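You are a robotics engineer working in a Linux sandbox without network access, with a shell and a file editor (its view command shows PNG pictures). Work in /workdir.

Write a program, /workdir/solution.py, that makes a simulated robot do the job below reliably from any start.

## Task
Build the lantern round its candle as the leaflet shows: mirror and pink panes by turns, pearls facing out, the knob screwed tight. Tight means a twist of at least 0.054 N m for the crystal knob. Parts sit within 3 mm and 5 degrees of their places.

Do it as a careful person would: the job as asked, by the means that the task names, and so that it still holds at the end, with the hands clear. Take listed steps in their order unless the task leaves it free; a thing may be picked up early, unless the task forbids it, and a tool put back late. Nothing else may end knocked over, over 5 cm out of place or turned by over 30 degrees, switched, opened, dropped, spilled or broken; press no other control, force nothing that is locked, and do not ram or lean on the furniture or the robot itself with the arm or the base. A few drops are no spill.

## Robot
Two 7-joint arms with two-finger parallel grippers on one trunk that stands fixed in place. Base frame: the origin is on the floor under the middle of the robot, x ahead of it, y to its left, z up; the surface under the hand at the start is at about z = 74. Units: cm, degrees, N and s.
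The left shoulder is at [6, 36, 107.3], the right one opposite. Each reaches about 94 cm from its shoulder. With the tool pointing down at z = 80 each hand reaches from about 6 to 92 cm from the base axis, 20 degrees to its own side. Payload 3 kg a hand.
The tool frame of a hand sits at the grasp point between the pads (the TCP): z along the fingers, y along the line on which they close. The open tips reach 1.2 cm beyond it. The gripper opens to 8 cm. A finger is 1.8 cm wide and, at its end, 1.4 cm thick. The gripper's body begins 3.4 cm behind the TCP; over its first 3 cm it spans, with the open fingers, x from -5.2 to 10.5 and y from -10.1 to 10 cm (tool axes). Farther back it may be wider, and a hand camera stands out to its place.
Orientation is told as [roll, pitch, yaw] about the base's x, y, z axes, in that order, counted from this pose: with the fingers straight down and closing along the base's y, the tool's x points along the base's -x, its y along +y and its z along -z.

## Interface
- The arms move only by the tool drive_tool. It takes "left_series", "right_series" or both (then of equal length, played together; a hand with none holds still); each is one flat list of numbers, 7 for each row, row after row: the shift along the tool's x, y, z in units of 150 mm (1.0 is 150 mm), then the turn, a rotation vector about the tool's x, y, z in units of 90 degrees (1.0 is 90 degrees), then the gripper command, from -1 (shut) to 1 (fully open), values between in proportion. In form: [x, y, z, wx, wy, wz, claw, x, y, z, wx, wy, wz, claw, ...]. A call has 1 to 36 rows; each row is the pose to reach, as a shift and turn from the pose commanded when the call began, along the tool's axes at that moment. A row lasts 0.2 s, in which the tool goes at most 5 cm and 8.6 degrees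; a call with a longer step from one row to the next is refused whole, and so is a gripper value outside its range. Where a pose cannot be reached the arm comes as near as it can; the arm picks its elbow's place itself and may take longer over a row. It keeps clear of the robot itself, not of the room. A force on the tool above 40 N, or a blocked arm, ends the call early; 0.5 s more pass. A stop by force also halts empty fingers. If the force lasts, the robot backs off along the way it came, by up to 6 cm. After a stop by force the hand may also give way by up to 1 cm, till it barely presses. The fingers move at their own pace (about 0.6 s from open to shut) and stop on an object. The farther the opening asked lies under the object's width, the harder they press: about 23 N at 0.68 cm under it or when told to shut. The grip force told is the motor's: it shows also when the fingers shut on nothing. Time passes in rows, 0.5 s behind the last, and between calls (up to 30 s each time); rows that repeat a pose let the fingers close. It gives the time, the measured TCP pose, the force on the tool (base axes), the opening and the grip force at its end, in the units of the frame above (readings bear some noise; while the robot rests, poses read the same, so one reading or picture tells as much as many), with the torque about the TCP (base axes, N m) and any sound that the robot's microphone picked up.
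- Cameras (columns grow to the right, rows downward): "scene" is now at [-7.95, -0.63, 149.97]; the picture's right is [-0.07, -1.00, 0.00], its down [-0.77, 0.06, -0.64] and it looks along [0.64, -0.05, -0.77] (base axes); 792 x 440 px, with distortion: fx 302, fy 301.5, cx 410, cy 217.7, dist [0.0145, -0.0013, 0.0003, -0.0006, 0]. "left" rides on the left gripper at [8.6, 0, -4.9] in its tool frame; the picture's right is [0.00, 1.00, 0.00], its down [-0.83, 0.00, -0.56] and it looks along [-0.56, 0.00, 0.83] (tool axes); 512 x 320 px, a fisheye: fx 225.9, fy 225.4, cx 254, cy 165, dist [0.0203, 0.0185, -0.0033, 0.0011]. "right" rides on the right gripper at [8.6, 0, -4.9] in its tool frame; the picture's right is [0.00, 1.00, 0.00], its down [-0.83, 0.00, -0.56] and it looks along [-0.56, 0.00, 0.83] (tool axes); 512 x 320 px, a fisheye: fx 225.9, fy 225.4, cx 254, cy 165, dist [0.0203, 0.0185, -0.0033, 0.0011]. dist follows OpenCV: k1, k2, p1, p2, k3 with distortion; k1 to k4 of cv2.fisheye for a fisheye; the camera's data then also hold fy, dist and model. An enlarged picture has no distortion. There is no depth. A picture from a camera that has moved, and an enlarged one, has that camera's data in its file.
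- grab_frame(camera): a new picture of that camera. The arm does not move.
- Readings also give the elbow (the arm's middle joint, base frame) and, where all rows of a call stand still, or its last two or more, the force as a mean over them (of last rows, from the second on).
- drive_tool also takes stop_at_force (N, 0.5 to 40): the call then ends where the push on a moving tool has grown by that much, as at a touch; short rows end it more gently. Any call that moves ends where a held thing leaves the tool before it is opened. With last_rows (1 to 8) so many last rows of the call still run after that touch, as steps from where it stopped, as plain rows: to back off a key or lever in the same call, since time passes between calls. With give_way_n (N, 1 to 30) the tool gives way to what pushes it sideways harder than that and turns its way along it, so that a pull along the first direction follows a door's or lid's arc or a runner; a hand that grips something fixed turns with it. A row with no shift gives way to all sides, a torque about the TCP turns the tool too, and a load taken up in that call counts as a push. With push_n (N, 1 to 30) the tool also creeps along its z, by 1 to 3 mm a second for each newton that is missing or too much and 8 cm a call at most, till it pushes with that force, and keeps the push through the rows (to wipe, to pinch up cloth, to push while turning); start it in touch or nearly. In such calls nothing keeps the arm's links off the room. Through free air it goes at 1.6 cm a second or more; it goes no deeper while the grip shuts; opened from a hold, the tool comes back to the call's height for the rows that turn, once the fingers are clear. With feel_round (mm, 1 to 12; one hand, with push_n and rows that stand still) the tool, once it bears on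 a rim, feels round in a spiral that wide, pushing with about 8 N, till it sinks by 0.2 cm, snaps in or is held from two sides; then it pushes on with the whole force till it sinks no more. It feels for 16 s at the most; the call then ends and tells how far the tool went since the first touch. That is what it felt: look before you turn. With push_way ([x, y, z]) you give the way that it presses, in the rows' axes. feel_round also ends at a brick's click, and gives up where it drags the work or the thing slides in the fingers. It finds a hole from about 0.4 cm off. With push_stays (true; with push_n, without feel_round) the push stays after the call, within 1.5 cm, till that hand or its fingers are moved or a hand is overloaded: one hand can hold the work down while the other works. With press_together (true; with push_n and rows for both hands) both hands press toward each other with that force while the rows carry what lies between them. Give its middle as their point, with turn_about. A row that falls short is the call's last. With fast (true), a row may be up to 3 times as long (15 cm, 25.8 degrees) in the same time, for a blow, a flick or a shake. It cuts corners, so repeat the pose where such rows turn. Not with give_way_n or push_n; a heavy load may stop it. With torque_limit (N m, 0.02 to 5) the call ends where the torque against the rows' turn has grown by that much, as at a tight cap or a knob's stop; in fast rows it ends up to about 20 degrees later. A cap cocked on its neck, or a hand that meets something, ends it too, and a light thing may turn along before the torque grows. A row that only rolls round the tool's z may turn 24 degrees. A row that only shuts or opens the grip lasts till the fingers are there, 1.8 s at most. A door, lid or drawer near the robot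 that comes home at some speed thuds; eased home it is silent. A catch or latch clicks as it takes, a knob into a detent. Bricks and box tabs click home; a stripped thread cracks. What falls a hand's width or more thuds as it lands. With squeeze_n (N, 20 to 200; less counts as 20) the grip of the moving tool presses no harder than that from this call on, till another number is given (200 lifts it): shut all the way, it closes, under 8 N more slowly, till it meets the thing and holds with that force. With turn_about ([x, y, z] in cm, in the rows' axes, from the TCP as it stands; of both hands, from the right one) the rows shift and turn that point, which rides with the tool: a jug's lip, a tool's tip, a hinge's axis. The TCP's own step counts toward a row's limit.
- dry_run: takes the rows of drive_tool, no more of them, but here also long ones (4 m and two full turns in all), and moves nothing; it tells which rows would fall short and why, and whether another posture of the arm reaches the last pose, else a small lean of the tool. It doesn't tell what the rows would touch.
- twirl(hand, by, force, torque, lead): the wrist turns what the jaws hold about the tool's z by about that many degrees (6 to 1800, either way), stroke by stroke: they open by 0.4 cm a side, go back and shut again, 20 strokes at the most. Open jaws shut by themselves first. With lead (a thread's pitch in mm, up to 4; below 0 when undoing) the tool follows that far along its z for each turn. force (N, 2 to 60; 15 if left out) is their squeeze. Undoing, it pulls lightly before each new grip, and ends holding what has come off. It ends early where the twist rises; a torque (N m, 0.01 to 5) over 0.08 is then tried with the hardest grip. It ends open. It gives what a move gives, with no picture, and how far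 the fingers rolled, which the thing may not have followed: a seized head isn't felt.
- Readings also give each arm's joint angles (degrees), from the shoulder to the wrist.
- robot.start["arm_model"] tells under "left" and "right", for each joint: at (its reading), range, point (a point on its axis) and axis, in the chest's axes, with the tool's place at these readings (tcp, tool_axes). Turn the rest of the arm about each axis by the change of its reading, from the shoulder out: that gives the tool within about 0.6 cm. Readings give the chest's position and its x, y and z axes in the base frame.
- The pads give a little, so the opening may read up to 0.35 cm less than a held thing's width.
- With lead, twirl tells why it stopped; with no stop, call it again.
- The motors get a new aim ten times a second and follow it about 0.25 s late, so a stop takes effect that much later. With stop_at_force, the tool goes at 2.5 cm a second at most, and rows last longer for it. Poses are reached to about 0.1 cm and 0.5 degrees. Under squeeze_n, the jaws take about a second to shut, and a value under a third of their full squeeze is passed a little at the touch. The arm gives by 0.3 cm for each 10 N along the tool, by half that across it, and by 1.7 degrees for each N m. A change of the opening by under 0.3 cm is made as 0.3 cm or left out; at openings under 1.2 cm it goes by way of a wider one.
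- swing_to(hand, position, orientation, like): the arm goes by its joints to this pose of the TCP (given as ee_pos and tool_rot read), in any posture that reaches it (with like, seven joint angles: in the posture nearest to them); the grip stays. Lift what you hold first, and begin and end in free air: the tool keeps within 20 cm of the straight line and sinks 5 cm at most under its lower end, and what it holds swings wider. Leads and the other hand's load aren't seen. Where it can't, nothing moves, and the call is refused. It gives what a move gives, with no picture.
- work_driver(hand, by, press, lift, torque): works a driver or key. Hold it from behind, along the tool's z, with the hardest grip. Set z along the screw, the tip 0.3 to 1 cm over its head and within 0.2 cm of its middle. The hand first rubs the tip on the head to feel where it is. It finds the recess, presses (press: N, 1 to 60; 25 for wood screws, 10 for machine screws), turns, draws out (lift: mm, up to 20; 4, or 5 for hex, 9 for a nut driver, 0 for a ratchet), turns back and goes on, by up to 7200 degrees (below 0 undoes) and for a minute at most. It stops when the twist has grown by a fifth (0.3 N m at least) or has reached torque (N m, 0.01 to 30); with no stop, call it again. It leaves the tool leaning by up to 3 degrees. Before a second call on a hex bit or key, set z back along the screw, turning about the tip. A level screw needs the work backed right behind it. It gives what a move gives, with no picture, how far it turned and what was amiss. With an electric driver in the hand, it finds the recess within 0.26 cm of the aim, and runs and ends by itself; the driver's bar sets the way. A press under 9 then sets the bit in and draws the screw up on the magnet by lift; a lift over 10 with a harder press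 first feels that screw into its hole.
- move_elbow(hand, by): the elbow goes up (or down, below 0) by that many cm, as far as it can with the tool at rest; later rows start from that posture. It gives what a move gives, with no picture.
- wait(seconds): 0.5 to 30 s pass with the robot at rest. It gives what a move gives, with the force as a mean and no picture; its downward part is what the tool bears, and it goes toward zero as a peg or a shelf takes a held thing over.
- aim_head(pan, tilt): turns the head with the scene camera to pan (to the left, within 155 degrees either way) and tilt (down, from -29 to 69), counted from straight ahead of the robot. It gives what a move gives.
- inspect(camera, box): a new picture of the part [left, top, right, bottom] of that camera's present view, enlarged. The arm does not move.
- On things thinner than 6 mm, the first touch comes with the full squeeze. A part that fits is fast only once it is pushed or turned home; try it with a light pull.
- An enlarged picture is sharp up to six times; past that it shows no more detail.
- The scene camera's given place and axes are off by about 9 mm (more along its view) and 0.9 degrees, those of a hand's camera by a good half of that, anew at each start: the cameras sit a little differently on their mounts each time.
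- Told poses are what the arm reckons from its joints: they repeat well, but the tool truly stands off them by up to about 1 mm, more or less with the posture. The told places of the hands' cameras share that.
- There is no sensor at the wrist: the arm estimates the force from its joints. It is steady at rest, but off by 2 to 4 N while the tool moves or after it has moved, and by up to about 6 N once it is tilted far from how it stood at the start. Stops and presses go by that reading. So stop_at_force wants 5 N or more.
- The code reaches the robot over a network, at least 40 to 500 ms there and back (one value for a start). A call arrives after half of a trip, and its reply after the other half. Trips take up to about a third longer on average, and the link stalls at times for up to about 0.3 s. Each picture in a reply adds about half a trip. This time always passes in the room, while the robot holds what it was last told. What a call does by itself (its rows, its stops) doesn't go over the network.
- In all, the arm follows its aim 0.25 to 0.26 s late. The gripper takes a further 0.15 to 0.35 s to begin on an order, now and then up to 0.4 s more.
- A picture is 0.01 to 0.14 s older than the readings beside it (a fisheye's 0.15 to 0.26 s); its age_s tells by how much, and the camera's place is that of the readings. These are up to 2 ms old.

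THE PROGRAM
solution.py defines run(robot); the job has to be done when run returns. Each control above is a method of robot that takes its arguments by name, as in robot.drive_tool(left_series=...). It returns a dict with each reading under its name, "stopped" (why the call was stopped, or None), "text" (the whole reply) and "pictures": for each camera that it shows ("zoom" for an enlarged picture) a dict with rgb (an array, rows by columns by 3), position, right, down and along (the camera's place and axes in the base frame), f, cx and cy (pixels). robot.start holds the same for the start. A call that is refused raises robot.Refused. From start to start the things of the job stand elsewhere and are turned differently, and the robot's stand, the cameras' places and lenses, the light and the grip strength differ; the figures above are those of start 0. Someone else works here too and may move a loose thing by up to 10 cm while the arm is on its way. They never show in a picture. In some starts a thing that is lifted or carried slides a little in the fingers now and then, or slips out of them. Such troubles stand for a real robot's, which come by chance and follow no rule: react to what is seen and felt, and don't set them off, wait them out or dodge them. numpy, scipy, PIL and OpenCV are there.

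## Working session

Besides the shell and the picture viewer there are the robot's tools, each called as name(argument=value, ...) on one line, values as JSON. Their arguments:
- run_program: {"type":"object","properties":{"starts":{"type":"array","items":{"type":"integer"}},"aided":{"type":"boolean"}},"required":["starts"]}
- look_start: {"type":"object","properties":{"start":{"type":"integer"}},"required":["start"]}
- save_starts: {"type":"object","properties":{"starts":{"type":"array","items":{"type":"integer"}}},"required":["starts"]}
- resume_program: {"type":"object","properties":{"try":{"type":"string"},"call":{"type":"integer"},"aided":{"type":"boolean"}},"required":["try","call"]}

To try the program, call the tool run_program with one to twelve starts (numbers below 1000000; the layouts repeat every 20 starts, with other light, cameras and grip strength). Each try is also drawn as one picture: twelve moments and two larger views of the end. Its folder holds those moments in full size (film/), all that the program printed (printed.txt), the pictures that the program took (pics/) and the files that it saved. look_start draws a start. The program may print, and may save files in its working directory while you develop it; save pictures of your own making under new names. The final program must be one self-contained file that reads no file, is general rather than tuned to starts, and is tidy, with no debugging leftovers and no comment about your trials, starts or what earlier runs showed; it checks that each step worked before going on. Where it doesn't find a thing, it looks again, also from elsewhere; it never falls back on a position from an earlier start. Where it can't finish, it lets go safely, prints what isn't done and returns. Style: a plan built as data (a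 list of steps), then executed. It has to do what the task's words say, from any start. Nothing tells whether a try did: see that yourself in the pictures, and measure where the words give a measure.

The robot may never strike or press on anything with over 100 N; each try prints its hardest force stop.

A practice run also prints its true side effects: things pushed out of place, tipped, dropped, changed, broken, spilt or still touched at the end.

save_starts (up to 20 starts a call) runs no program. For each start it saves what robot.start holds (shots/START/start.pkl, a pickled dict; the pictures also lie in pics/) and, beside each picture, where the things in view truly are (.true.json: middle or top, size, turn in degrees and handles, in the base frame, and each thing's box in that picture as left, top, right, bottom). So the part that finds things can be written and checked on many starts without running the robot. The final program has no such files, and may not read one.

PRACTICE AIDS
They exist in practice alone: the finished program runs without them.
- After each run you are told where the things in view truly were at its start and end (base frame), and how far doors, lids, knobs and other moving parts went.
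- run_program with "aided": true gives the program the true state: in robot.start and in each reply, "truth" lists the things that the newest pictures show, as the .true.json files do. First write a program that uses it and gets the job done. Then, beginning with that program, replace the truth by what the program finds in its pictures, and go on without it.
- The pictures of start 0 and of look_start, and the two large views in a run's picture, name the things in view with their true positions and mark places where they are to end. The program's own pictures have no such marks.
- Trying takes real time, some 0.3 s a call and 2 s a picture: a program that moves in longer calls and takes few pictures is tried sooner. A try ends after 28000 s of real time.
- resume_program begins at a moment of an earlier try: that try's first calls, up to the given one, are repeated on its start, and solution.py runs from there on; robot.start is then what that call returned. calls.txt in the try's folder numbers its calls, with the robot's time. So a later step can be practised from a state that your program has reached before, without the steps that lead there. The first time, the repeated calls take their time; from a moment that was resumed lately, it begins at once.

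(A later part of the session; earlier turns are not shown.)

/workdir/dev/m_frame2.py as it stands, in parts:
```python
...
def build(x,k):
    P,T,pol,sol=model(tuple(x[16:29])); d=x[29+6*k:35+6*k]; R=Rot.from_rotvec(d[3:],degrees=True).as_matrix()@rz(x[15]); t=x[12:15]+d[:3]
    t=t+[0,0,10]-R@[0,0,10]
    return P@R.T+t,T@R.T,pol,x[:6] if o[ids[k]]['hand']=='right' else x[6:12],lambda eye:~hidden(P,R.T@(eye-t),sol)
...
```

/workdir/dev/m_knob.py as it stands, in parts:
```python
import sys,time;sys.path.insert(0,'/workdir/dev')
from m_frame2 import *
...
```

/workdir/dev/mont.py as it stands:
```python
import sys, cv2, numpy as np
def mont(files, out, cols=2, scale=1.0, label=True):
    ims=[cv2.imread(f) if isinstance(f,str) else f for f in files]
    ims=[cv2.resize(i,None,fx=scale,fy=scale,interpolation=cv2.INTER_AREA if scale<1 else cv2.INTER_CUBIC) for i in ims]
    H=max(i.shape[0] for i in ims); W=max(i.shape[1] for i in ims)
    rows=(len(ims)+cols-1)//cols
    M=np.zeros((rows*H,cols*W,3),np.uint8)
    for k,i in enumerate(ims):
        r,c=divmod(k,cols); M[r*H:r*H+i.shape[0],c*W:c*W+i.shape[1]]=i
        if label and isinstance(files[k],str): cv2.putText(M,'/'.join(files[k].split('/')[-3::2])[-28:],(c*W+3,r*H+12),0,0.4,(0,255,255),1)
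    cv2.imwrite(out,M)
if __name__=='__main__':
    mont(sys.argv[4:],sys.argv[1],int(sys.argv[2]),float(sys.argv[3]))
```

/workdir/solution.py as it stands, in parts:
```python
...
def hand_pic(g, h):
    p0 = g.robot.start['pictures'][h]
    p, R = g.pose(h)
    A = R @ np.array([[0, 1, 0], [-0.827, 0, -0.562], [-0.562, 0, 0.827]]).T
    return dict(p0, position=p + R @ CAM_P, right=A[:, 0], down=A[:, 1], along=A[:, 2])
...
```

```bash
cd /workdir && cat runs/006*/printed.txt | cut -c1-200 | grep -v '^right' | head -70
```

```text
at [72.04, -2.96, 96.99] [0.2, 0.3, -80.0] [21.5, 48.7, 15.2, 61.1, -12.3, 71.7, -44.3] [32.19, 23.3, 122.2] None [-1.4, -0.4, 0.3]
70 [71.95, -3.03, 96.99] [0.2, 0.0, 69.9] [35.5, 47.9, -8.1, 61.5, 6.3, 71.2, 97.9] [30.2, 20.2, 122.41] None [0.3, 0.5, 1.2]
90 [72.08, -2.97, 96.98] [0.2, 0.0, 90.1] [37.1, 48.3, -11.1, 61.0, 8.8, 71.5, 117.0] [30.1, 19.79, 122.32] None [-0.1, -1.0, -0.5]
110 [71.91, -3.05, 97.03] [-0.2, 0.2, 109.4] [64.6, 70.3, -74.4, 58.8, 65.4, 87.3, 118.5] [26.3, 11.8, 115.81] None [-0.4, -0.9, 0.3]
125 [71.93, -3.01, 97.0] [-0.2, 0.2, 111.0] [65.6, 77.4, -86.1, 58.1, 77.3, 93.1, 118.5] [26.3, 11.21, 113.62] None [-0.8, -1.3, 1.7]
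time_s: 14.7
left_ee_pos: [71.93, -3.01, 97.0]
left_tool_rot: [-0.2, 0.2, 111.0]
left_contact_force: [-0.8, -1.3, 1.7]
left_moment: [0.18, -0.13, -0.04]
left_opening: 8.0
left_finger_force: 0.1
left_joint angles: [65.6, 77.4, -86.1, 58.1, 77.3, 93.1, 118.5]
left_elbow: [26.3, 11.21, 113.62]
left hand out of reach, approached as far as the arm can: row 1 (row 1: joint 7 at its end (1 is at the shoulder); short by 0.0 cm and 6.0 degrees)
left joints allow a turn about the tool's z of: [330.0, 0.0]
chest position: [-0.0, 0.02, 107.31]
chest axes: [[1.0, 0.0, -0.0001], [0.0, 1.0, 0.0], [0.0001, 0.0, 1.0]]
head pan, tilt: [-2.2, 47.2]
-240 [72.0, -3.02, 97.12] [-0.1, -0.1, 120.0] [29.3, 47.6, 2.3, 61.5, -2.0, 71.0, -208.6] [31.0, 21.6, 122.51] None [1.4, -1.2, 0.5]
-260 [72.04, -2.93, 96.92] [-0.1, 0.2, 100.2] [-2.5, 68.3, 70.5, 58.6, -61.4, 85.6, -208.5] [36.69, 29.6, 116.4] None [1.7, -0.2, 0.4]
-275 [71.99, -3.01, 96.94] [0.1, 0.3, 98.1] [-4.1, 76.1, 83.6, 57.7, -74.6, 92.0, -208.7] [37.39, 29.99, 114.0] None [-0.6, -0.6, 0.8]
at [49.88, -11.9, 97.03] [0.2, 0.2, -80.2] [-11.6, 62.9, 82.6, 97.4, -63.8, 80.3, 1.5] [35.71, 33.69, 120.8] None [2.1, -0.5, 0.5]
70 [50.0, -12.04, 97.02] [0.3, 0.0, 70.1] [43.3, 23.7, 4.7, 101.2, -2.2, 55.4, 118.9] [20.29, 21.62, 132.9] None [1.5, -0.5, 0.7]
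90 [50.15, -11.92, 96.99] [0.1, 0.2, 90.1] [91.1, 34.5, -51.7, 100.2, 30.9, 60.5, 118.7] [12.01, 13.79, 130.4] None [0.9, 0.9, 0.1]
110 [49.96, -11.94, 96.96] [-0.2, -0.3, 109.8] [104.6, 92.0, -104.2, 95.8, 90.2, 104.3, 118.8] [5.8, 3.39, 108.21] None [0.4, -1.2, 1.5]
125 [49.87, -12.03, 96.97] [-0.2, -0.3, 109.8] [104.7, 91.9, -104.2, 95.8, 90.2, 104.3, 118.9] [5.71, 3.41, 108.2] None [1.4, -0.7, 1.0]
-240 [49.91, -12.13, 96.99] [0.3, -0.2, 120.0] [87.0, 32.0, -46.0, 100.2, 26.5, 59.5, -208.7] [13.12, 14.71, 131.12] None [1.1, -1.1, 0.5]
-260 [50.1, -11.99, 97.0] [-0.4, 0.0, 99.9] [37.1, 23.9, 11.7, 101.6, -6.2, 54.9, -208.7] [21.08, 22.51, 132.91] None [0.4, -1.6, 0.4]
-275 [49.84, -12.02, 96.99] [-0.2, 0.0, 85.2] [3.3, 34.5, 52.1, 100.6, -31.2, 60.3, -208.2] [27.7, 28.19, 130.49] None [-0.2, -0.8, 0.3]
at [50.12, 9.88, 97.14] [-0.2, 0.1, -80.2] [13.8, 1.8, 16.8, 132.3, -0.7, 46.2, -49.1] [14.08, 31.59, 138.59] None [-0.1, -0.4, 0.1]
70 [50.0, 10.03, 96.98] [-0.1, -0.2, 70.1] [16.2, 1.5, 14.4, 133.0, -0.8, 45.4, 101.3] [13.89, 31.57, 138.71] None [0.5, -2.6, 0.9]
90 [50.04, 9.97, 96.98] [0.3, -0.1, 90.0] [115.2, 34.3, -88.6, 129.8, 41.9, 57.6, 91.0] [5.8, 16.19, 133.32] None [1.2, -0.5, 0.4]
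110 [50.0, 9.96, 96.98] [-0.2, 0.0, 110.0] [115.7, 38.8, -89.8, 129.7, 46.3, 59.8, 108.3] [4.91, 14.58, 131.88] None [0.6, 0.8, -0.7]
125 [49.96, 10.02, 96.97] [-0.1, 0.3, 124.8] [115.4, 46.5, -91.6, 129.1, 53.2, 65.1, 118.7] [3.71, 11.9, 129.19] None [0.5, -1.5, -0.2]
-240 [50.01, 9.96, 96.95] [0.1, -0.1, 120.3] [38.6, 1.7, -8.0, 132.7, 0.4, 45.7, -209.4] [13.8, 31.2, 138.6] None [1.5, -1.3, 0.7]
-260 [49.96, 9.98, 96.97] [0.1, 0.2, 100.5] [-54.0, 46.4, 91.3, 128.9, -52.7, 65.0, -192.6] [26.0, 49.59, 129.2] None [2.0, -0.1, 1.0]
-275 [50.06, 9.98, 96.99] [0.1, 0.3, 85.1] [-53.7, 49.4, 91.9, 128.4, -55.1, 67.2, -206.8] [26.71, 50.29, 128.1] None [-0.4, -1.6, -0.2]
at [40.07, 22.07, 97.0] [0.3, -0.2, -80.2] [-25.0, -33.4, 50.1, 157.2, 33.2, 50.4, -82.7] [-3.11, 24.82, 136.59] None [0.7, -1.2, -0.3]
70 [39.95, 22.04, 96.97] [0.1, -0.1, 69.9] [-45.4, -56.7, 68.4, 154.1, 56.3, 69.0, 50.3] [-5.92, 13.0, 127.19] None [0.5, -0.2, 1.5]
90 [39.95, 21.94, 97.01] [0.0, -0.1, 89.9] [-46.9, -60.3, 69.4, 153.7, 58.6, 71.9, 68.8] [-6.1, 11.7, 125.51] None [1.7, -0.6, 1.2]
110 [40.05, 22.03, 96.97] [0.1, 0.3, 109.7] [-49.0, -63.9, 70.3, 153.3, 61.3, 75.3, 86.6] [-5.91, 10.41, 123.69] None [0.7, -0.6, 0.9]
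125 [40.05, 22.04, 97.05] [-0.1, -0.1, 125.2] [-49.7, -66.0, 70.7, 153.0, 62.1, 76.9, 101.6] [-6.0, 9.79, 122.6] None [1.0, -1.1, -1.1]
-240 [39.98, 21.99, 97.01] [-0.1, 0.1, 120.1] [42.0, -24.3, -20.9, 158.7, -12.1, 44.6, -208.5] [3.5, 42.2, 139.3] None [0.3, -1.8, 0.6]
-260 [39.96, 22.0, 97.03] [0.1, 0.0, 99.8] [75.7, -37.8, -56.1, 156.4, -38.9, 54.1, -208.7] [8.81, 52.89, 135.1] None [1.1, -1.0, 0.8]
-275 [40.03, 21.91, 96.97] [0.0, -0.2, 84.9] [92.3, -60.5, -69.6, 153.5, -59.1, 72.4, -208.8] [14.79, 61.82, 125.29] None [0.3, -1.3, 0.8]
fine [54.93, 10.0, 96.98] [0.0, 0.0, -30.2] [73.1, 11.7, -46.2, 123.9, 11.3, 48.5, -10.1] [15.2, 26.19, 137.12] None [-0.4, -1.1, 1.2]
fine [55.02, 10.03, 97.01] [0.0, 0.0, -29.8] [73.1, 11.8, -46.2, 123.8, 11.4, 48.5, -9.8] [15.2, 26.19, 137.12] None [1.4, -0.5, 0.7]
fine [55.02, 10.03, 97.0] [0.0, 0.0, -30.3] [73.0, 11.8, -46.1, 123.8, 11.3, 48.5, -10.3] [15.2, 26.19, 137.12] None [0.8, -1.1, 1.6]
fine [55.0, 9.91, 97.01] [0.0, -0.1, -29.8] [73.1, 11.9, -46.1, 123.7, 11.4, 48.5, -9.8] [15.2, 26.1, 136.98] None [0.5, -1.0, 1.6]
down [54.99, 10.08, 88.03] [0.0, 0.0, -29.8] [68.5, 23.2, -40.4, 125.6, 24.0, 38.8, -18.4] [17.6, 21.02, 133.91] None [0.4, -0.9, 1.0]
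down [54.98, 9.98, 87.93] [0.0, 0.0, -30.3] [68.4, 23.3, -40.1, 125.5, 24.0, 38.7, -18.8] [17.69, 21.01, 133.77] None [1.3, 1.6, 1.1]
down [54.98, 9.98, 88.05] [0.0, -0.1, -29.8] [68.5, 23.1, -40.3, 125.5, 23.9, 38.8, -18.2] [17.62, 21.0, 133.88] None [1.3, -0.6, 0.7]
fine [60.02, 3.03, 96.89] [0.0, 0.4, -90.0] [59.1, 23.6, -30.5, 105.8, 14.0, 54.7, -67.6] [19.39, 21.7, 133.41] None [0.7, -0.4, 1.3]
fine [60.01, 2.94, 97.06] [0.0, -0.1, -90.0] [59.0, 23.3, -30.4, 105.9, 14.4, 54.5, -67.8] [19.4, 21.8, 133.49] None [1.0, -0.9, 1.2]
fine [59.99, 3.0, 96.99] [0.0, -0.1, -90.0] [58.9, 23.3, -30.4, 106.0, 14.4, 54.4, -67.8] [19.4, 21.8, 133.49] None [1.1, -0.3, 0.9]
fine [59.99, 3.0, 96.99] [0.0, -0.1, -90.0] [58.9, 23.3, -30.4, 106.0, 14.4, 54.4, -67.8] [19.4, 21.8, 133.49] None [1.1, -0.3, 1.0]
down [60.04, 3.03, 88.05] [0.0, -0.1, -90.0] [57.0, 31.7, -27.6, 108.0, 20.2, 45.0, -71.5] [21.61, 18.9, 130.41] None [1.5, -0.5, 1.5]
down [60.03, 3.03, 88.05] [0.0, -0.1, -90.0] [57.0, 31.6, -27.6, 108.1, 20.2, 45.0, -71.5] [21.6, 19.0, 130.39] None [1.4, -0.7, 1.2]
down [59.93, 2.92, 87.87] [0.0, 0.4, -90.0] [57.3, 31.9, -27.7, 108.0, 19.8, 45.1, -71.0] [21.6, 18.79, 130.31] None [0.5, -1.0, 0.6]
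fine [65.05, -3.92, 97.06] [0.2, -0.2, -150.2] [46.7, 35.7, -16.4, 83.5, 11.0, 62.3, -122.1] [24.7, 19.5, 128.41] None [0.3, 0.1, 0.4]
fine [64.95, -4.03, 97.05] [-0.2, 0.1, -150.1] [47.0, 35.8, -16.6, 83.3, 10.6, 62.6, -121.7] [24.71, 19.39, 128.3] None [0.0, 0.2, 1.4]
fine [65.0, -3.96, 96.98] [0.1, -0.1, -149.8] [46.8, 35.7, -16.5, 83.5, 10.9, 62.3, -121.6] [24.71, 19.5, 128.31] None [1.3, -0.3, 2.1]
fine [65.01, -4.01, 96.98] [0.1, -0.1, -149.8] [46.8, 35.8, -16.5, 83.4, 10.9, 62.4, -121.6] [24.7, 19.41, 128.32] None [1.8, 0.0, 1.1]
down [65.03, -3.96, 87.95] [0.0, 0.0, -150.1] [46.7, 42.6, -15.9, 86.1, 13.4, 53.2, -123.3] [26.3, 17.71, 125.2] None [-0.6, -1.1, 0.2]
down [64.94, -4.06, 88.05] [0.0, 0.1, -150.2] [46.9, 42.4, -15.9, 86.2, 13.3, 53.2, -123.2] [26.19, 17.7, 125.3] None [-0.1, -0.7, 0.1]
down [65.06, -3.97, 88.03] [0.0, 0.0, -150.1] [46.7, 42.5, -15.9, 86.1, 13.3, 53.3, -123.3] [26.31, 17.8, 125.31] None [-0.6, -1.3, -1.0]
{'stopped': None, 'text': 'left hand would fall short: row 1, 2 (row 1: joint 7 at its end (1 is at the shoulder); short by 0.0 cm and 46.0 degrees; another posture of the arm reaches the last pose)',
```

```bash
mkdir -p /workdir/src && cd /workdir
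cat > src/1_geometry.py <<'EOF'
"""Build the mirror lantern: candle, three mirror panes, three pink panes, roof, knob.

Parts are found by fitting edge models to enlarged pictures. One hand carries a part while the
other hand's camera checks how it hangs in the fingers and where it has to go.
Units: cm, degrees, N. Poses are 4 x 4 matrices in the base frame.
"""
from dataclasses import dataclass

import cv2
import numpy as np
from scipy.optimize import least_squares
from scipy.spatial.transform import Rotation

# ------------------------------------------------------------------ geometry

X, Y, Z = np.eye(3)
TAN30 = np.tan(np.pi / 6)


def shift(x=0.0, y=0.0, z=0.0):
    matrix = np.eye(4)
    matrix[:3, 3] = x, y, z
    return matrix


def turn(x=0.0, y=0.0, z=0.0):
    """The turn by a rotation vector in degrees."""
    matrix = np.eye(4)
    matrix[:3, :3] = Rotation.from_rotvec([x, y, z], degrees=True).as_matrix()
    return matrix


def nudge(six):
    return shift(*six[:3]) @ turn(*six[3:])


def six_of(pose):
    return np.r_[pose[:3, 3], Rotation.from_matrix(pose[:3, :3]).as_rotvec(degrees=True)]


def between(first, second):
    """The second pose as seen from the first."""
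    return np.linalg.solve(first, second)


def carry(pose, points):
    return np.asarray(points, float) @ pose[:3, :3].T + pose[:3, 3]


def place_of(pose):
    return pose[:3, 3].copy()


def placed(pose, place):
    moved = pose.copy()
    moved[:3, 3] = place
    return moved


def heading(vector):
    return np.degrees(np.arctan2(vector[1], vector[0]))


def toward(angle):
    return turn(z=angle)[:3, 0]


def tilt_of(pose):
    return np.degrees(np.arccos(np.clip(pose[2, 2], -1, 1)))


def wrap(angle, period=360.0):
    return (angle + period / 2) % period - period / 2


def unit(vector):
    return vector / (np.linalg.norm(vector, axis=-1, keepdims=True) + 1e-12)


def grid(centre, reach, cell):
    """Level places round a centre, one to a cell."""
    steps = np.arange(-round(reach / cell), round(reach / cell) + 1) * cell
    return np.array([(x, y, 0) for x in steps for y in steps]) + centre


def prism(outline, low, high):
    """A convex upright solid as rows of outward planes (normal, offset)."""
    outline = np.array(outline, float)[:, :2]
    sides = np.roll(outline, -1, 0) - outline
    normals = unit(np.c_[sides[:, 1], -sides[:, 0]])
    normals *= np.sign(((outline - outline.mean(0)) * normals).sum(1))[:, None]
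    walls = np.c_[normals, np.zeros(len(outline)), (normals * outline).sum(1)]
    return np.r_[walls, [[0, 0, 1, high], [0, 0, -1, -low]]]


def block(x0, x1, y0, y1, z0, z1):
    return prism([(x0, y0), (x1, y0), (x1, y1), (x0, y1)], z0, z1)


def carry_solids(pose, solids):
    turned = [planes[:, :3] @ pose[:3, :3].T for planes in solids]
    return [np.c_[normals, planes[:, 3] + normals @ pose[:3, 3]] for normals, planes in zip(turned, solids)]


def hidden(points, eye, solids):
    """Which points have a solid between themselves and the eye."""
    found = np.zeros(len(points), bool)
    for planes in solids:
        room = planes[:, 3] - 0.03 - points @ planes[:, :3].T
        rate = (eye - points) @ planes[:, :3].T
        cut = room / np.where(np.abs(rate) < 1e-9, 1e-9, rate)
        found |= np.where(rate < 0, cut, 0).max(1) < np.where(rate >= 0, cut, 1).min(1)
    return found


EOF
cat > src/2_shapes.py <<'EOF'
# ------------------------------------------------------------------ the parts

TABLE = 74.0            # about; the hand cameras measure it
MAT = 1.0               # thickness of the mat under candle, roof and knob
FLOOR = 1.0             # top of the frame's base plate
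POST_TOP = 10.0
GROOVE = 4.8            # from the frame's axis to the middle of a pane
CANDLE_RADIUS, CANDLE_HEIGHT = 2.25, 7.15
PANE_WIDTH, PANE_HEIGHT, PANE_THICKNESS = 4.6, 10.6, 0.32
STAND_TOP, STAND_FLOOR = 2.6, 0.6
STAND_SLOTS = [(x, y) for y in (-6, 0, 6) for x in (-4, 4)]
EAVE = 2.8              # the roof's frame lies at its eaves, this far over its foot
BOSS_WIDTH, BOSS_FOOT, BOSS_TOP, STUD_TOP = 2.8, 2.2, 4.0, 4.9
BALL_RADIUS, COLLAR_RADIUS, KNOB_FOOT = 1.37, 0.88, 2.35    # the knob's frame lies in its ball


def circle(radius, z, count):
    angles = np.linspace(0, 2 * np.pi, count, endpoint=False)
    points = np.c_[radius * np.cos(angles), radius * np.sin(angles), np.full(count, float(z))]
    return points, np.c_[-np.sin(angles), np.cos(angles), np.zeros(count)]


def hexagon(apothem, z):
    return circle(apothem / np.cos(np.pi / 6), z, 6)[0]


def rectangle(x, y, width, depth, z):
    return np.array([(x + a * width / 2, y + b * depth / 2, z) for a, b in ((-1, -1), (1, -1), (1, 1), (-1, 1))])


class Shape:
    """A part's edges in its own frame, and the convex solids that hide some of them.

    An edge sample is a row of point, direction and contrast. Contrast is 1 where the picture
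    gets brighter across the edge, -1 where it gets darker and 0 where that is not known.
    """

    def __init__(self):
        self.samples = np.zeros((0, 7))
        self.solids, self.cylinders, self.balls = [], [], []

    @staticmethod
    def rows(points, directions, contrast=0):
        return np.c_[points, np.broadcast_to(directions, points.shape), np.full(len(points), contrast)]

    def line(self, start, end, count, contrast=0):
        start, end = np.array(start, float), np.array(end, float)
        points = start + (0.05 + 0.9 * (np.arange(count)[:, None] + 0.5) / count) * (end - start)
        self.samples = np.r_[self.samples, self.rows(points, unit(end - start), contrast)]

    def loop(self, corners, spacing):
        for start, end in zip(corners, np.roll(corners, -1, 0)):
            self.line(start, end, max(1, round(np.linalg.norm(end - start) / spacing)))

    def ring(self, radius, z, count):
        self.samples = np.r_[self.samples, self.rows(*circle(radius, z, count))]

    def edges(self, eye):
        """The samples that an eye at this place sees, the outlines of round forms included."""
        rows = [self.samples]
        for radius, low, high, count in self.cylinders:
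            spread = np.degrees(np.arccos(min(1, radius / (np.hypot(*eye[:2]) + 1e-9))))
            for side in (spread, -spread):
                foot = radius * toward(heading(eye) + side)
                rows.append(self.rows(foot + np.linspace(low, high, count)[:, None] * Z, Z))
        for centre, radius, count in self.balls:
            sight = unit(eye - centre)
            across = unit(np.cross(sight, X if abs(sight[0]) < 0.9 else Y))
            axes = np.array([across, np.cross(sight, across), sight])
            ahead = radius ** 2 / np.linalg.norm(eye - centre)
            points, directions = circle(np.sqrt(radius ** 2 - ahead ** 2), ahead, count)
            rows.append(self.rows(centre + points @ axes, directions @ axes))
        rows = np.vstack(rows)
        return rows[~hidden(rows[:, :3], eye, self.solids)]


def frame_shape():
    """Six posts on a plate; each post is an inner and an outer lip with a groove between."""
    shape, gap = Shape(), 1.9
    inner, outer = 4.3, 5.305
    for side in range(6):
        def at(out, along, z, side=side):
            return carry(turn(z=30 + 60 * side), (out, along, z))
        for way in (1, -1):
            for out, count, contrast in ((inner, 3, 1), (4.43, 3, -1), (5.17, 5, 1), (outer, 5, -1)):
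                shape.line(at(out, way * gap, POST_TOP), at(out, way * out * TAN30, POST_TOP), count, contrast * way)
            for out, top, count in ((inner, 9.8, 8), (outer, 9.8, 8), (4.615, 9.1, 4), (4.99, 9.1, 4)):
                shape.line(at(out, way * gap, FLOOR + 0.3), at(out, way * gap, top), count)
            shape.line(at(outer, way * gap, FLOOR), at(outer, way * outer * TAN30, FLOOR), 2)
            corners = ((inner, gap), (outer, gap), (outer, outer * TAN30), (inner, inner * TAN30))
            shape.solids.append(prism([at(out, way * along, 0) for out, along in corners], FLOOR, POST_TOP))
        shape.line(at(outer, outer * TAN30, FLOOR + 0.3), at(outer, outer * TAN30, 9.8), 8)
    shape.loop(hexagon(6.0, FLOOR), 0.6)
    shape.ring(2.64, 1.55, 24)
    return shape


def stand_shape():
    shape = Shape()
    shape.loop(rectangle(0, 0, 16, 18, STAND_TOP), 0.5)
    for x, y in STAND_SLOTS:
        shape.loop(rectangle(x, y, 4.72, 0.4, STAND_TOP), 0.8)
    shape.solids.append(block(-8, 8, -9, 9, 0, STAND_TOP))
    return shape


def candle_shape():
    shape = Shape()
    shape.ring(CANDLE_RADIUS, CANDLE_HEIGHT - 0.03, 48)
    shape.ring(CANDLE_RADIUS - 0.01, 0, 48)
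    shape.cylinders.append((CANDLE_RADIUS + 0.01, 0.3, CANDLE_HEIGHT - 0.3, 20))
    shape.solids.append(prism(circle(CANDLE_RADIUS, 0, 16)[0], 0, CANDLE_HEIGHT))
    return shape


def pane_shape(mirror):
    """The pane's frame lies in its middle, x along its width; the pearls are on its -y face."""
    shape = Shape()
    half_x, half_y, half_z = PANE_WIDTH / 2, PANE_THICKNESS / 2, PANE_HEIGHT / 2
    upright = turn(x=90)
    for y in (-half_y, half_y):
        shape.loop(carry(upright, rectangle(0, 0, PANE_WIDTH, PANE_HEIGHT, -y)), 0.4)
        if mirror:
            shape.loop(carry(upright, rectangle(0, 0, PANE_WIDTH - 1.2, PANE_HEIGHT - 1.2, -y)), 0.8)
    if mirror:
        shape.solids.append(block(-half_x, half_x, -half_y, half_y, -half_z, half_z))
    shape.balls += [(np.array([0, -0.06, z]), 0.5, 20) for z in (-1.8, 0, 1.8)]
    return shape


def roof_shape():
    shape = Shape()
    eaves, foot, top = hexagon(5.91, 0), hexagon(BOSS_WIDTH / 2, BOSS_FOOT), hexagon(BOSS_WIDTH / 2, BOSS_TOP)
    shape.loop(eaves, 0.45)
    shape.loop(foot, 0.45)
    shape.loop(top, 0.25)
    for eave, low, high in zip(eaves, foot, top):
        shape.line(eave, low, 8)
        shape.line(low, high, 4)
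        shape.line(eave, eave - 2.0 * Z, 4)
    shape.cylinders.append((0.295, BOSS_TOP + 0.1, STUD_TOP - 0.3, 4))
    slopes = unit(np.cross(np.roll(eaves, -1, 0) - eaves, foot - eaves))
    body = np.r_[prism(eaves, -2.2, BOSS_FOOT), np.c_[slopes, (slopes * eaves).sum(1)]]
    shape.solids += [body, prism(top, BOSS_FOOT, BOSS_TOP)]
    return shape


def knob_shape():
    shape = Shape()
    shape.balls.append((np.zeros(3), BALL_RADIUS, 48))
    shape.cylinders.append((COLLAR_RADIUS, 0.1 - KNOB_FOOT, -1.3, 10))
    shape.ring(COLLAR_RADIUS - 0.01, -KNOB_FOOT, 36)
    corners = unit(np.array([(x, y, z) for x in (-1, 0, 1) for y in (-1, 0, 1) for z in (-1, 0, 1) if x or y or z]))
    shape.solids += [prism(circle(COLLAR_RADIUS, 0, 16)[0], -KNOB_FOOT, -1.0),
                     np.c_[corners, np.full(len(corners), 0.88 * BALL_RADIUS)]]
    return shape


def gripper_solids(opening):
    """Palm, pads and fingers in the tool frame, a little larger than they are."""
    half = opening / 2
    solids = [block(-5.3, 3.0, -10.2, 10.2, -12, -3.3)]
    for way in (1, -1):
        solids.append(block(-1, 1, way * (half - 0.05), way * (half + 1.55), -0.8, 1.3))
        solids.append(block(-1.1, 1.1, way * (half + 0.8), way * (half + 2.3), -2.0, -0.5))
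        solids.append(block(-1.2, 1.2, way * (half + 1.3), way * (half + 2.9), -3.4, -1.5))
    return solids


SHAPES = {"frame": frame_shape(), "stand": stand_shape(), "candle": candle_shape(), "roof": roof_shape(),
          "mirror": pane_shape(True), "pink": pane_shape(False), "knob": knob_shape()}


EOF
cat > src/3_vision.py <<'EOF'
# ------------------------------------------------------------------ vision

BINS = 12               # edge directions that the search tells apart


def camera_pose(picture):
    axes = np.array([picture["right"], picture["down"], picture["along"]]).T
    pose = shift(*picture["position"])
    pose[:3, :3] = Rotation.from_matrix(axes).as_matrix()
    return pose


class Camera:
    """A camera's lens, and how it truly sits compared with what is told."""

    def __init__(self, name, picture):
        self.name, self.lens, self.error = name, picture, np.eye(4)

    def box(self, told, points):
        """The part of the plain picture that shows these points."""
        lens, k = self.lens, self.lens["dist"]
        x, y, z = carry(np.linalg.inv(told @ self.error), points).T
        off = np.hypot(x, y) + 1e-9
        if lens["model"] == "fisheye":
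            angle = np.arctan2(off, z)
            scale = angle * np.polyval([k[3], k[2], k[1], k[0], 1], angle ** 2) / off
        else:
            scale = np.polyval([k[1], k[0], 1], (off / z) ** 2) / z
        pixels = np.c_[lens["cx"] + lens["f"] * x * scale, lens["cy"] + lens["fy"] * y * scale]
        size = np.array(lens["rgb"].shape[1::-1])
        low = np.clip(pixels.min(0), 0, size - 24)
        return [int(edge) for edge in (*low, *np.clip(pixels.max(0), low + 24, size))]


class View:
    """An enlarged picture, with the solids that stood in the way when it was taken."""

    def __init__(self, picture, camera, screens=()):
        self.camera, self.told, self.screens = camera, camera_pose(picture), list(screens)
        self.focal, self.centre = picture["f"], np.array([picture["cx"], picture["cy"]])
        self.rgb = picture["rgb"]
        self.size = np.array(self.rgb.shape[1::-1])
        self.image = cv2.GaussianBlur(16 * np.sqrt(self.rgb.astype(np.float32) + 8), (0, 0), 0.8)
        self.maps = {}

    @property
    def pose(self):
        return self.told @ self.camera.error

    def pixels(self, points):
        """Where points given in the camera's own frame show."""
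        return self.centre + self.focal * points[..., :2] / np.maximum(points[..., 2:], 0.1)

    def scale(self, place):
        """Pixels to a centimetre at a place."""
        return self.focal / np.linalg.norm(place - place_of(self.pose))

    def outline(self, shape, pose, screens=()):
        """A part's visible samples, their places in the camera's frame and their picture normals."""
        eye, seen = place_of(self.pose), between(self.pose, pose)
        rows = shape.edges(carry(np.linalg.inv(pose), eye))
        rows = rows[~hidden(carry(pose, rows[:, :3]), eye, [*self.screens, *screens])]
        points = carry(seen, rows[:, :3])
        along = unit(self.pixels(carry(seen, rows[:, :3] + 0.01 * rows[:, 3:6])) - self.pixels(points))
        return rows, points, np.c_[-along[:, 1], along[:, 0]]

    def edge_maps(self, spread):
        """For each direction, the evidence of an edge within so many pixels, less the clutter there."""
        if not self.maps:
            dx, dy = (cv2.Sobel(self.image, cv2.CV_32F, *order) / 8 for order in ((1, 0), (0, 1)))
            best = (dx * dx + dy * dy).argmax(2)[..., None]
            dx, dy = (np.take_along_axis(slope, best, 2)[..., 0] for slope in (dx, dy))
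            size, angle = np.hypot(dx, dy), np.arctan2(dy, dx)
            grain = 2.5 * np.median(size) + 0.3
            strength = np.clip((size - grain) / (size + 2 * grain), 0, 1)
            self.maps[0] = [strength * np.cos(angle - b * np.pi / BINS) ** 16 for b in range(BINS)]
        if spread not in self.maps:
            disc = cv2.getStructuringElement(cv2.MORPH_ELLIPSE, (2 * spread + 1,) * 2)
            maps = np.array([cv2.dilate(layer, disc) for layer in self.maps[0]])
            maps[:, [0, -1]] = maps[:, :, [0, -1]] = 0
            self.maps[spread] = maps - 0.6 * maps.mean(0)
        return self.maps[spread]

    def nearest_edges(self, pixels, normals, contrast, reach):
        """How far along its normal each sample finds an edge, and that edge's strength."""
        steps = np.arange(-reach - 1, reach + 1.01, 0.5)
        profile = 0
        for aside in (-1.5, 0, 1.5):
            start = pixels + aside * np.c_[-normals[:, 1], normals[:, 0]]
            at = (start[:, None] + steps[:, None] * normals[:, None]).astype(np.float32)
            profile += cv2.remap(self.image, at[..., 0], at[..., 1], cv2.INTER_LINEAR,
                                 borderMode=cv2.BORDER_REPLICATE) / 3
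        slope, steps = profile[:, 2:] - profile[:, :-2], steps[2:-2]
        size = np.sqrt((slope ** 2).mean(2)) * (contrast[:, None] * slope.mean(2) >= 0)
        before, here, after = size[:, :-2], size[:, 1:-1], size[:, 2:]
        merit = (here >= before) * (here > after) * np.sqrt(here) * np.exp(-(steps / reach) ** 2)
        pick = np.arange(len(pixels)), merit.argmax(1)
        fine = 0.25 * (before - after)[pick] / np.minimum((before - 2 * here + after)[pick], -1e-6)
        return steps[pick[1]] + fine, here[pick] * (merit[pick] > 0)


def search(views, shape, poses, offsets, cell, screens=(), samples=160):
    """Try each pose moved by each offset; returns (score, pose) of each pose's best offset, best first."""
    found = []
    for pose in poses:
        scores = np.zeros(len(offsets))
        for view in views:
            _, points, normals = view.outline(shape, pose, screens)
            if len(points) < 12:
                continue
            some = np.unique(np.linspace(0, len(points) - 1, samples).astype(int))
            maps = view.edge_maps(max(1, round(0.6 * cell * view.scale(place_of(pose)))))
            bins = np.round(np.arctan2(*normals[some].T[::-1]) / np.pi * BINS).astype(np.int32) % BINS
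            moves = (offsets @ view.pose[:3, :3]).astype(np.float32)
            x, y, z = (moves[:, None, k] + points[some, k].astype(np.float32) for k in range(3))
            zoom = np.float32(view.focal) / np.maximum(z, 0.1)
            column, row = (np.clip(side * zoom + np.float32(middle + 0.5), 0, size - 1).astype(np.int32)
                           for side, middle, size in zip((x, y), view.centre, view.size))
            scores += maps.take((bins * view.size[1] + row) * view.size[0] + column).mean(1) / len(views)
        found.append((scores.max(), shift(*offsets[scores.argmax()]) @ pose))
    return sorted(found, key=lambda item: -item[0])


@dataclass
class Fit:
    pose: np.ndarray
    share: float        # of the visible edge samples, those that lie on an edge in the pictures
    count: int          # visible edge samples


def edge_terms(view, shape, pose, screens, reach):
    """Misses in pixels, their weights and their slopes by the part's pose and by the camera's."""
    rows, points, normals = view.outline(shape, pose, screens)
    pixels = view.pixels(points)
    inside = ((pixels > 4) & (pixels < view.size - 5)).all(1)
    rows, points, normals, pixels = rows[inside], points[inside], normals[inside], pixels[inside]
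    if not len(rows):
        return np.zeros(0), np.zeros(0), np.zeros((0, 12)), np.zeros(0)
    scale = view.scale(place_of(pose))
    reach = max(2, round(reach * scale))
    offset, strength = view.nearest_edges(pixels, normals, rows[:, 6], reach)
    pull = np.c_[normals, -(normals * points[:, :2]).sum(1) / points[:, 2]] * view.focal / points[:, 2:]
    push = pull @ between(view.pose, pose)[:3, :3]
    slopes = np.c_[push, np.radians(np.cross(rows[:, :3], push)), -pull, np.radians(np.cross(pull, points))]
    weights = np.minimum(strength / 6, 1) * (strength > 1.2)
    return -offset, weights, slopes, np.full(len(rows), reach / 4)


def fit(views, shape, pose, slack, screens=(), reach=0.25, camera_slack=(0,) * 6, close=0.035):
    """Pull a part's pose (and the views' one camera, if that has slack) onto the pictures' edges.

    slack gives the doubt of the first pose along and about the part's own axes; 0 holds it fixed.
    """
    slack = np.r_[slack, camera_slack].astype(float)
    free, total = slack > 0, np.zeros(12)
    stiffness = 1 / slack[free] ** 2
    for width in np.r_[np.geomspace(reach, 0.06, 6), 0.05, 0.05]:
        terms = [edge_terms(view, shape, pose, screens, width) for view in views]
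        misses, weights, slopes, tolerance = (np.concatenate(part) for part in zip(*terms))
        slopes, step = slopes[:, free], np.zeros(12)
        for _ in range(6):
            left = misses + slopes @ step[free]
            trust = weights / (tolerance ** 2 + left ** 2)
            step[free] = -np.linalg.solve(slopes.T @ (slopes * trust[:, None]) + np.diag(stiffness),
                                          slopes.T @ (trust * misses) + stiffness * total[free])
        total += step
        pose = pose @ nudge(step[:6])
        if free[6:].any():
            views[0].camera.error = views[0].camera.error @ nudge(step[6:])
    near = np.concatenate([np.full(len(term[0]), max(1.0, close * view.scale(place_of(pose))))
                           for term, view in zip(terms, views)])
    return Fit(pose, float(((np.abs(left) < near) & (weights > 0)).sum() / max(1, len(left))), len(left))


EOF
cat > src/4_robot.py <<'EOF'
# ------------------------------------------------------------------ the robot

FINGERS_DOWN = np.diag([-1.0, 1.0, -1.0, 1.0])
WRIST_MIDDLE, WRIST_RANGE = -45.0, 164.0        # of the last joint
FULL_OPENING = 8.0


class Trouble(Exception):
    """A step did not work; the text tells what is amiss."""


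def tool_at(place, yaw, pitch=0.0):
    """Fingers down; with a pitch above 0 they lean toward the hand's camera."""
    return shift(*place) @ turn(z=yaw) @ turn(y=pitch) @ FINGERS_DOWN


def yaw_and_lean(tool):
    """A tool's turn as a yaw, followed by a lean about a level axis."""
    rotation = tool @ FINGERS_DOWN
    yaw = np.degrees(np.arctan2(rotation[1, 0] - rotation[0, 1], rotation[0, 0] + rotation[1, 1]))
    return yaw, six_of(turn(z=-yaw) @ rotation)[3:]


class Link:
    """The robot with its newest readings."""

    def __init__(self, robot):
        self.robot, self.readings = robot, robot.start

    def call(self, name, **arguments):
        try:
            reply = getattr(self.robot, name)(**arguments)
        except self.robot.Refused as refusal:
            raise Trouble(f"{name} was refused: {refusal}") from refusal
        if "left_ee_pos" in reply:
            self.readings = reply
        return reply


class Hand:
    def __init__(self, link, side):
        self.link, self.side = link, side
        self.sign = 1 if side == "left" else -1
        self.camera = Camera(side, link.readings["pictures"][side])
        self.mount = between(self.tool, camera_pose(self.camera.lens))
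        self.shoulder = np.array(link.readings["arm_model"][side]["point"][0])
        self.aim, self.gap = self.tool, FULL_OPENING

    def reading(self, name):
        return self.link.readings[f"{self.side}_{name}"]

    @property
    def tool(self):
        pose = shift(*self.reading("ee_pos"))
        pose[:3, :3] = Rotation.from_euler("xyz", self.reading("tool_rot"), degrees=True).as_matrix()
        return pose @ FINGERS_DOWN

    @property
    def opening(self):
        return self.reading("opening")

    def solids(self):
        return carry_solids(self.tool, gripper_solids(self.opening))

    def easy_yaw(self, place):
        """The yaw at which the wrist stands in the middle of its range."""
        return heading(np.asarray(place) - self.shoulder) + self.sign * WRIST_MIDDLE

    def strain(self, tool):
        """How far a pose turns the wrist from the middle of its range."""
        return abs(wrap(yaw_and_lean(tool)[0] - self.easy_yaw(place_of(tool))))

    def path(self, goal, pace):
        """Poses from the present aim to a goal, the wrist turning the way that its range allows."""
        (yaw0, lean0), (yaw1, lean1) = yaw_and_lean(self.aim), yaw_and_lean(goal)
        start, end = place_of(self.aim), place_of(goal)
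        easy = self.easy_yaw(start)
        now = easy + self.sign * (self.reading("joint angles")[6] - WRIST_MIDDLE)
        yaw0 = now + wrap(yaw0 - now)
        if abs(wrap(yaw1 - yaw0)) < 10 and np.linalg.norm((end - start)[:2]) < 5:
            yaw1 = yaw0 + wrap(yaw1 - yaw0)
        else:
            yaw1 = self.easy_yaw(end) + wrap(yaw1 - self.easy_yaw(end))
        angle = abs(yaw1 - yaw0) + np.linalg.norm(lean1 - lean0)
        count = int(np.ceil(max(np.linalg.norm(end - start) / pace, angle / min(8, 4 * pace), 1)))
        return [shift(*start + share * (end - start)) @ turn(z=yaw0 + share * (yaw1 - yaw0))
                @ turn(*lean0 + share * (lean1 - lean0)) @ FINGERS_DOWN
                for share in np.arange(1, count + 1) / count]

    def series(self, poses):
        claw = 2 * self.gap / FULL_OPENING - 1
        rows = [(*six_of(between(self.aim, pose)) / (15, 15, 15, 90, 90, 90), claw) for pose in poses]
        return {f"{self.side}_series": [float(number) for row in rows for number in row]}

    def drive(self, poses, **options):
        """Play poses as rows; returns the reply of the last call made."""
        while poses:
            count = next((k for k, pose in enumerate(poses)
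                          if k == 36 or np.linalg.norm(six_of(between(self.aim, pose))[3:]) > 165), len(poses))
            reply = self.link.call("drive_tool", **self.series(poses[:count]), **options)
            self.aim, poses = poses[count - 1], poses[count:]
            miss = six_of(between(self.aim, self.tool))
            if reply["stopped"] or np.linalg.norm(miss[:3]) > 0.5 or np.linalg.norm(miss[3:]) > 1.5:
                self.aim = self.tool
            if reply["stopped"]:
                break
        return reply

    def move(self, goal, pace=4.0, rest=0, **options):
        """Go straight to a goal through free air."""
        poses = self.path(goal, pace)
        reply = self.drive(poses + poses[-1:] * rest, **options)
        miss = six_of(between(goal, self.tool))
        if reply["stopped"] or np.linalg.norm(miss[:3]) > 1.0 or np.linalg.norm(miss[3:]) > 3:
            raise Trouble(f"the {self.side} hand did not get to {place_of(goal).round()}: {reply['stopped']}")

    def feel(self, goal, force=7.0, pace=0.5):
        """Go toward a goal till something is touched; returns how far short the tool ended."""
        self.drive(self.path(goal, pace), stop_at_force=force)
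        return np.linalg.norm(place_of(goal) - place_of(self.tool))

    def travel(self, goal, height, pace=4.0, rest=0):
        """Rise to a safe height, cross over there and come down on the goal."""
        here, there = place_of(self.aim), place_of(goal)
        if here[2] < height - 0.5:
            self.move(placed(self.aim, [*here[:2], height]), pace)
        if there[2] < height - 0.5:
            self.move(placed(goal, [*there[:2], height]), pace)
        self.move(goal, pace, rest)

    def fingers(self, gap):
        """Set the opening; 0 grips as hard as the hand can."""
        self.gap = gap
        self.drive([self.aim] * 3)

    def viewpoint(self, target, distance, yaw, pitch=0.0, angle=26.0):
        """The tool pose whose camera sees a target at an angle from the fingers' direction."""
        sight = np.array([-np.sin(np.radians(angle)), 0, np.cos(np.radians(angle))])
        return tool_at(target, yaw, pitch) @ shift(*-place_of(self.mount) - distance * sight)


EOF
cat > build.sh <<'EOF'
#!/bin/bash
# ./build.sh            -> final solution.py ;  ./build.sh dev [extra.py] -> with logging hook
cd /workdir
cat src/*.py > dev/lantern.py
if [ "$1" = dev ]; then cat dev/lantern.py $2 dev/hook.py > solution.py; else cp dev/lantern.py solution.py; fi
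python3 -m py_compile solution.py && wc -l solution.py
EOF
chmod +x build.sh
cat > dev/hook.py <<'EOF'


# ================= development hook
import pickle as _pickle, time as _time, traceback as _tb
_run = run
_LOG = []
class _Proxy:
    def __init__(s, r): s._r = r; s.start = r.start; s.Refused = r.Refused; s.n = 0; s.truth = r.start.get('truth')
    def __getattr__(s, name):
        f = getattr(s._r, name)
        def g(**kw):
            s.n += 1
            r = f(**kw)
            q = {k: v for k, v in r.items() if k != 'pictures'}
            q['pictures'] = {c: {k: (cv2.imencode('.png', v)[1] if k == 'rgb' else v) for k, v in p.items()} for c, p in r.get('pictures', {}).items()}
            _LOG.append((name, kw, q))
            if r.get('truth'): s.truth = r['truth']
            if r.get('stopped'): print(f'   [{s.n}] stopped:', r['stopped'])
            extra = [l for l in r.get('text', '').split('\n') if not l.startswith(('time_s', 'left_', 'right_', 'chest', 'head pan', 'left joints allow', 'right joints allow', 'taken')) and 'an f, cx' not in l and l != r.get('stopped')]
            if extra and name != 'dry_run': print(f'   [{s.n}] {name}:', ' | '.join(extra)[:400])
            return r
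        return g
PROXY = None
def run(robot):
    global PROXY
    np.set_printoptions(precision=2, suppress=True, linewidth=170)
    PROXY = _Proxy(robot)
    try:
        _run(PROXY)
    except Exception:
        print(_tb.format_exc())
    finally:
        _pickle.dump((dict(robot.start), _LOG), open('log.pkl', 'wb'))
EOF
cat > dev/tools.py <<'EOF'
import sys,pickle,glob,time; sys.path.insert(0,'/workdir/dev')
import numpy as np, cv2
from lantern import *
from mont import mont
np.set_printoptions(precision=2,suppress=True,linewidth=170)
def load(run):
    d=glob.glob(f'/workdir/runs/{run}*')[0]
    start,log=pickle.load(open(d+'/log.pkl','rb'))
    for n,kw,r in log:
        for p in r['pictures'].values(): p['rgb']=cv2.imdecode(p['rgb'],1)
    return start,log
def overlay(view,items,s=1.0,text=''):
    im=cv2.resize(view.rgb[...,::-1],None,fx=s,fy=s,interpolation=cv2.INTER_CUBIC if s>=1 else cv2.INTER_AREA)
    for k,(shape,pose) in enumerate(items):
        for a in view.pixels(view.outline(shape,pose)[1]):
            if np.abs(a).max()<5000: cv2.circle(im,(int(((a[0]+.5)*s-.5)*16),int(((a[1]+.5)*s-.5)*16)),13,[(0,0,255),(0,255,0),(255,0,0),(255,0,255)][k%4],-1,cv2.LINE_AA,4)
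    cv2.putText(im,text,(3,13),0,.45,(0,255,255),1)
    return im
def tpose(truth,name):
    o=[o for o in truth if name in o['name']][0]; return o
EOF
cat > dev/e5.py <<'EOF'
def run(robot):
    link = Link(robot); L, R = Hand(link, 'left'), Hand(link, 'right')
    scene = Camera('scene', robot.start['pictures']['scene'])
    T = {o['name']: o for o in robot.start['truth']}
    for h in (L, R): h.travel(tool_at((42, h.sign * 50, 108), 0), 104)
    told = camera_pose(scene.lens)
    for y0, y1 in ((-58, 48), (-58, 12), (-24, 48)):
        link.call('inspect', camera='scene', box=scene.box(told, [(x, y, z) for x in (30, 80) for y in (y0, y1) for z in (74, 86)]))
    K = np.array(T['crystal knob']['centre'])
    def look(h, P, half):
        c = h.tool @ h.mount
        link.call('inspect', camera=h.side, box=h.camera.box(c, [P + half * s * c[:3, k] for k in (0, 1) for s in (1, -1)]))
    R.travel(R.viewpoint(K, 36, 0), 100, rest=2); look(R, K, 16)
    R.travel(R.viewpoint(K, 24, 0), 95, rest=2); look(R, K, 4.5)
    R.travel(R.viewpoint(K, 24, 100), 95, rest=2); look(R, K, 4.5)
EOF
./build.sh dev dev/e5.py
```

```text
651 solution.py
```

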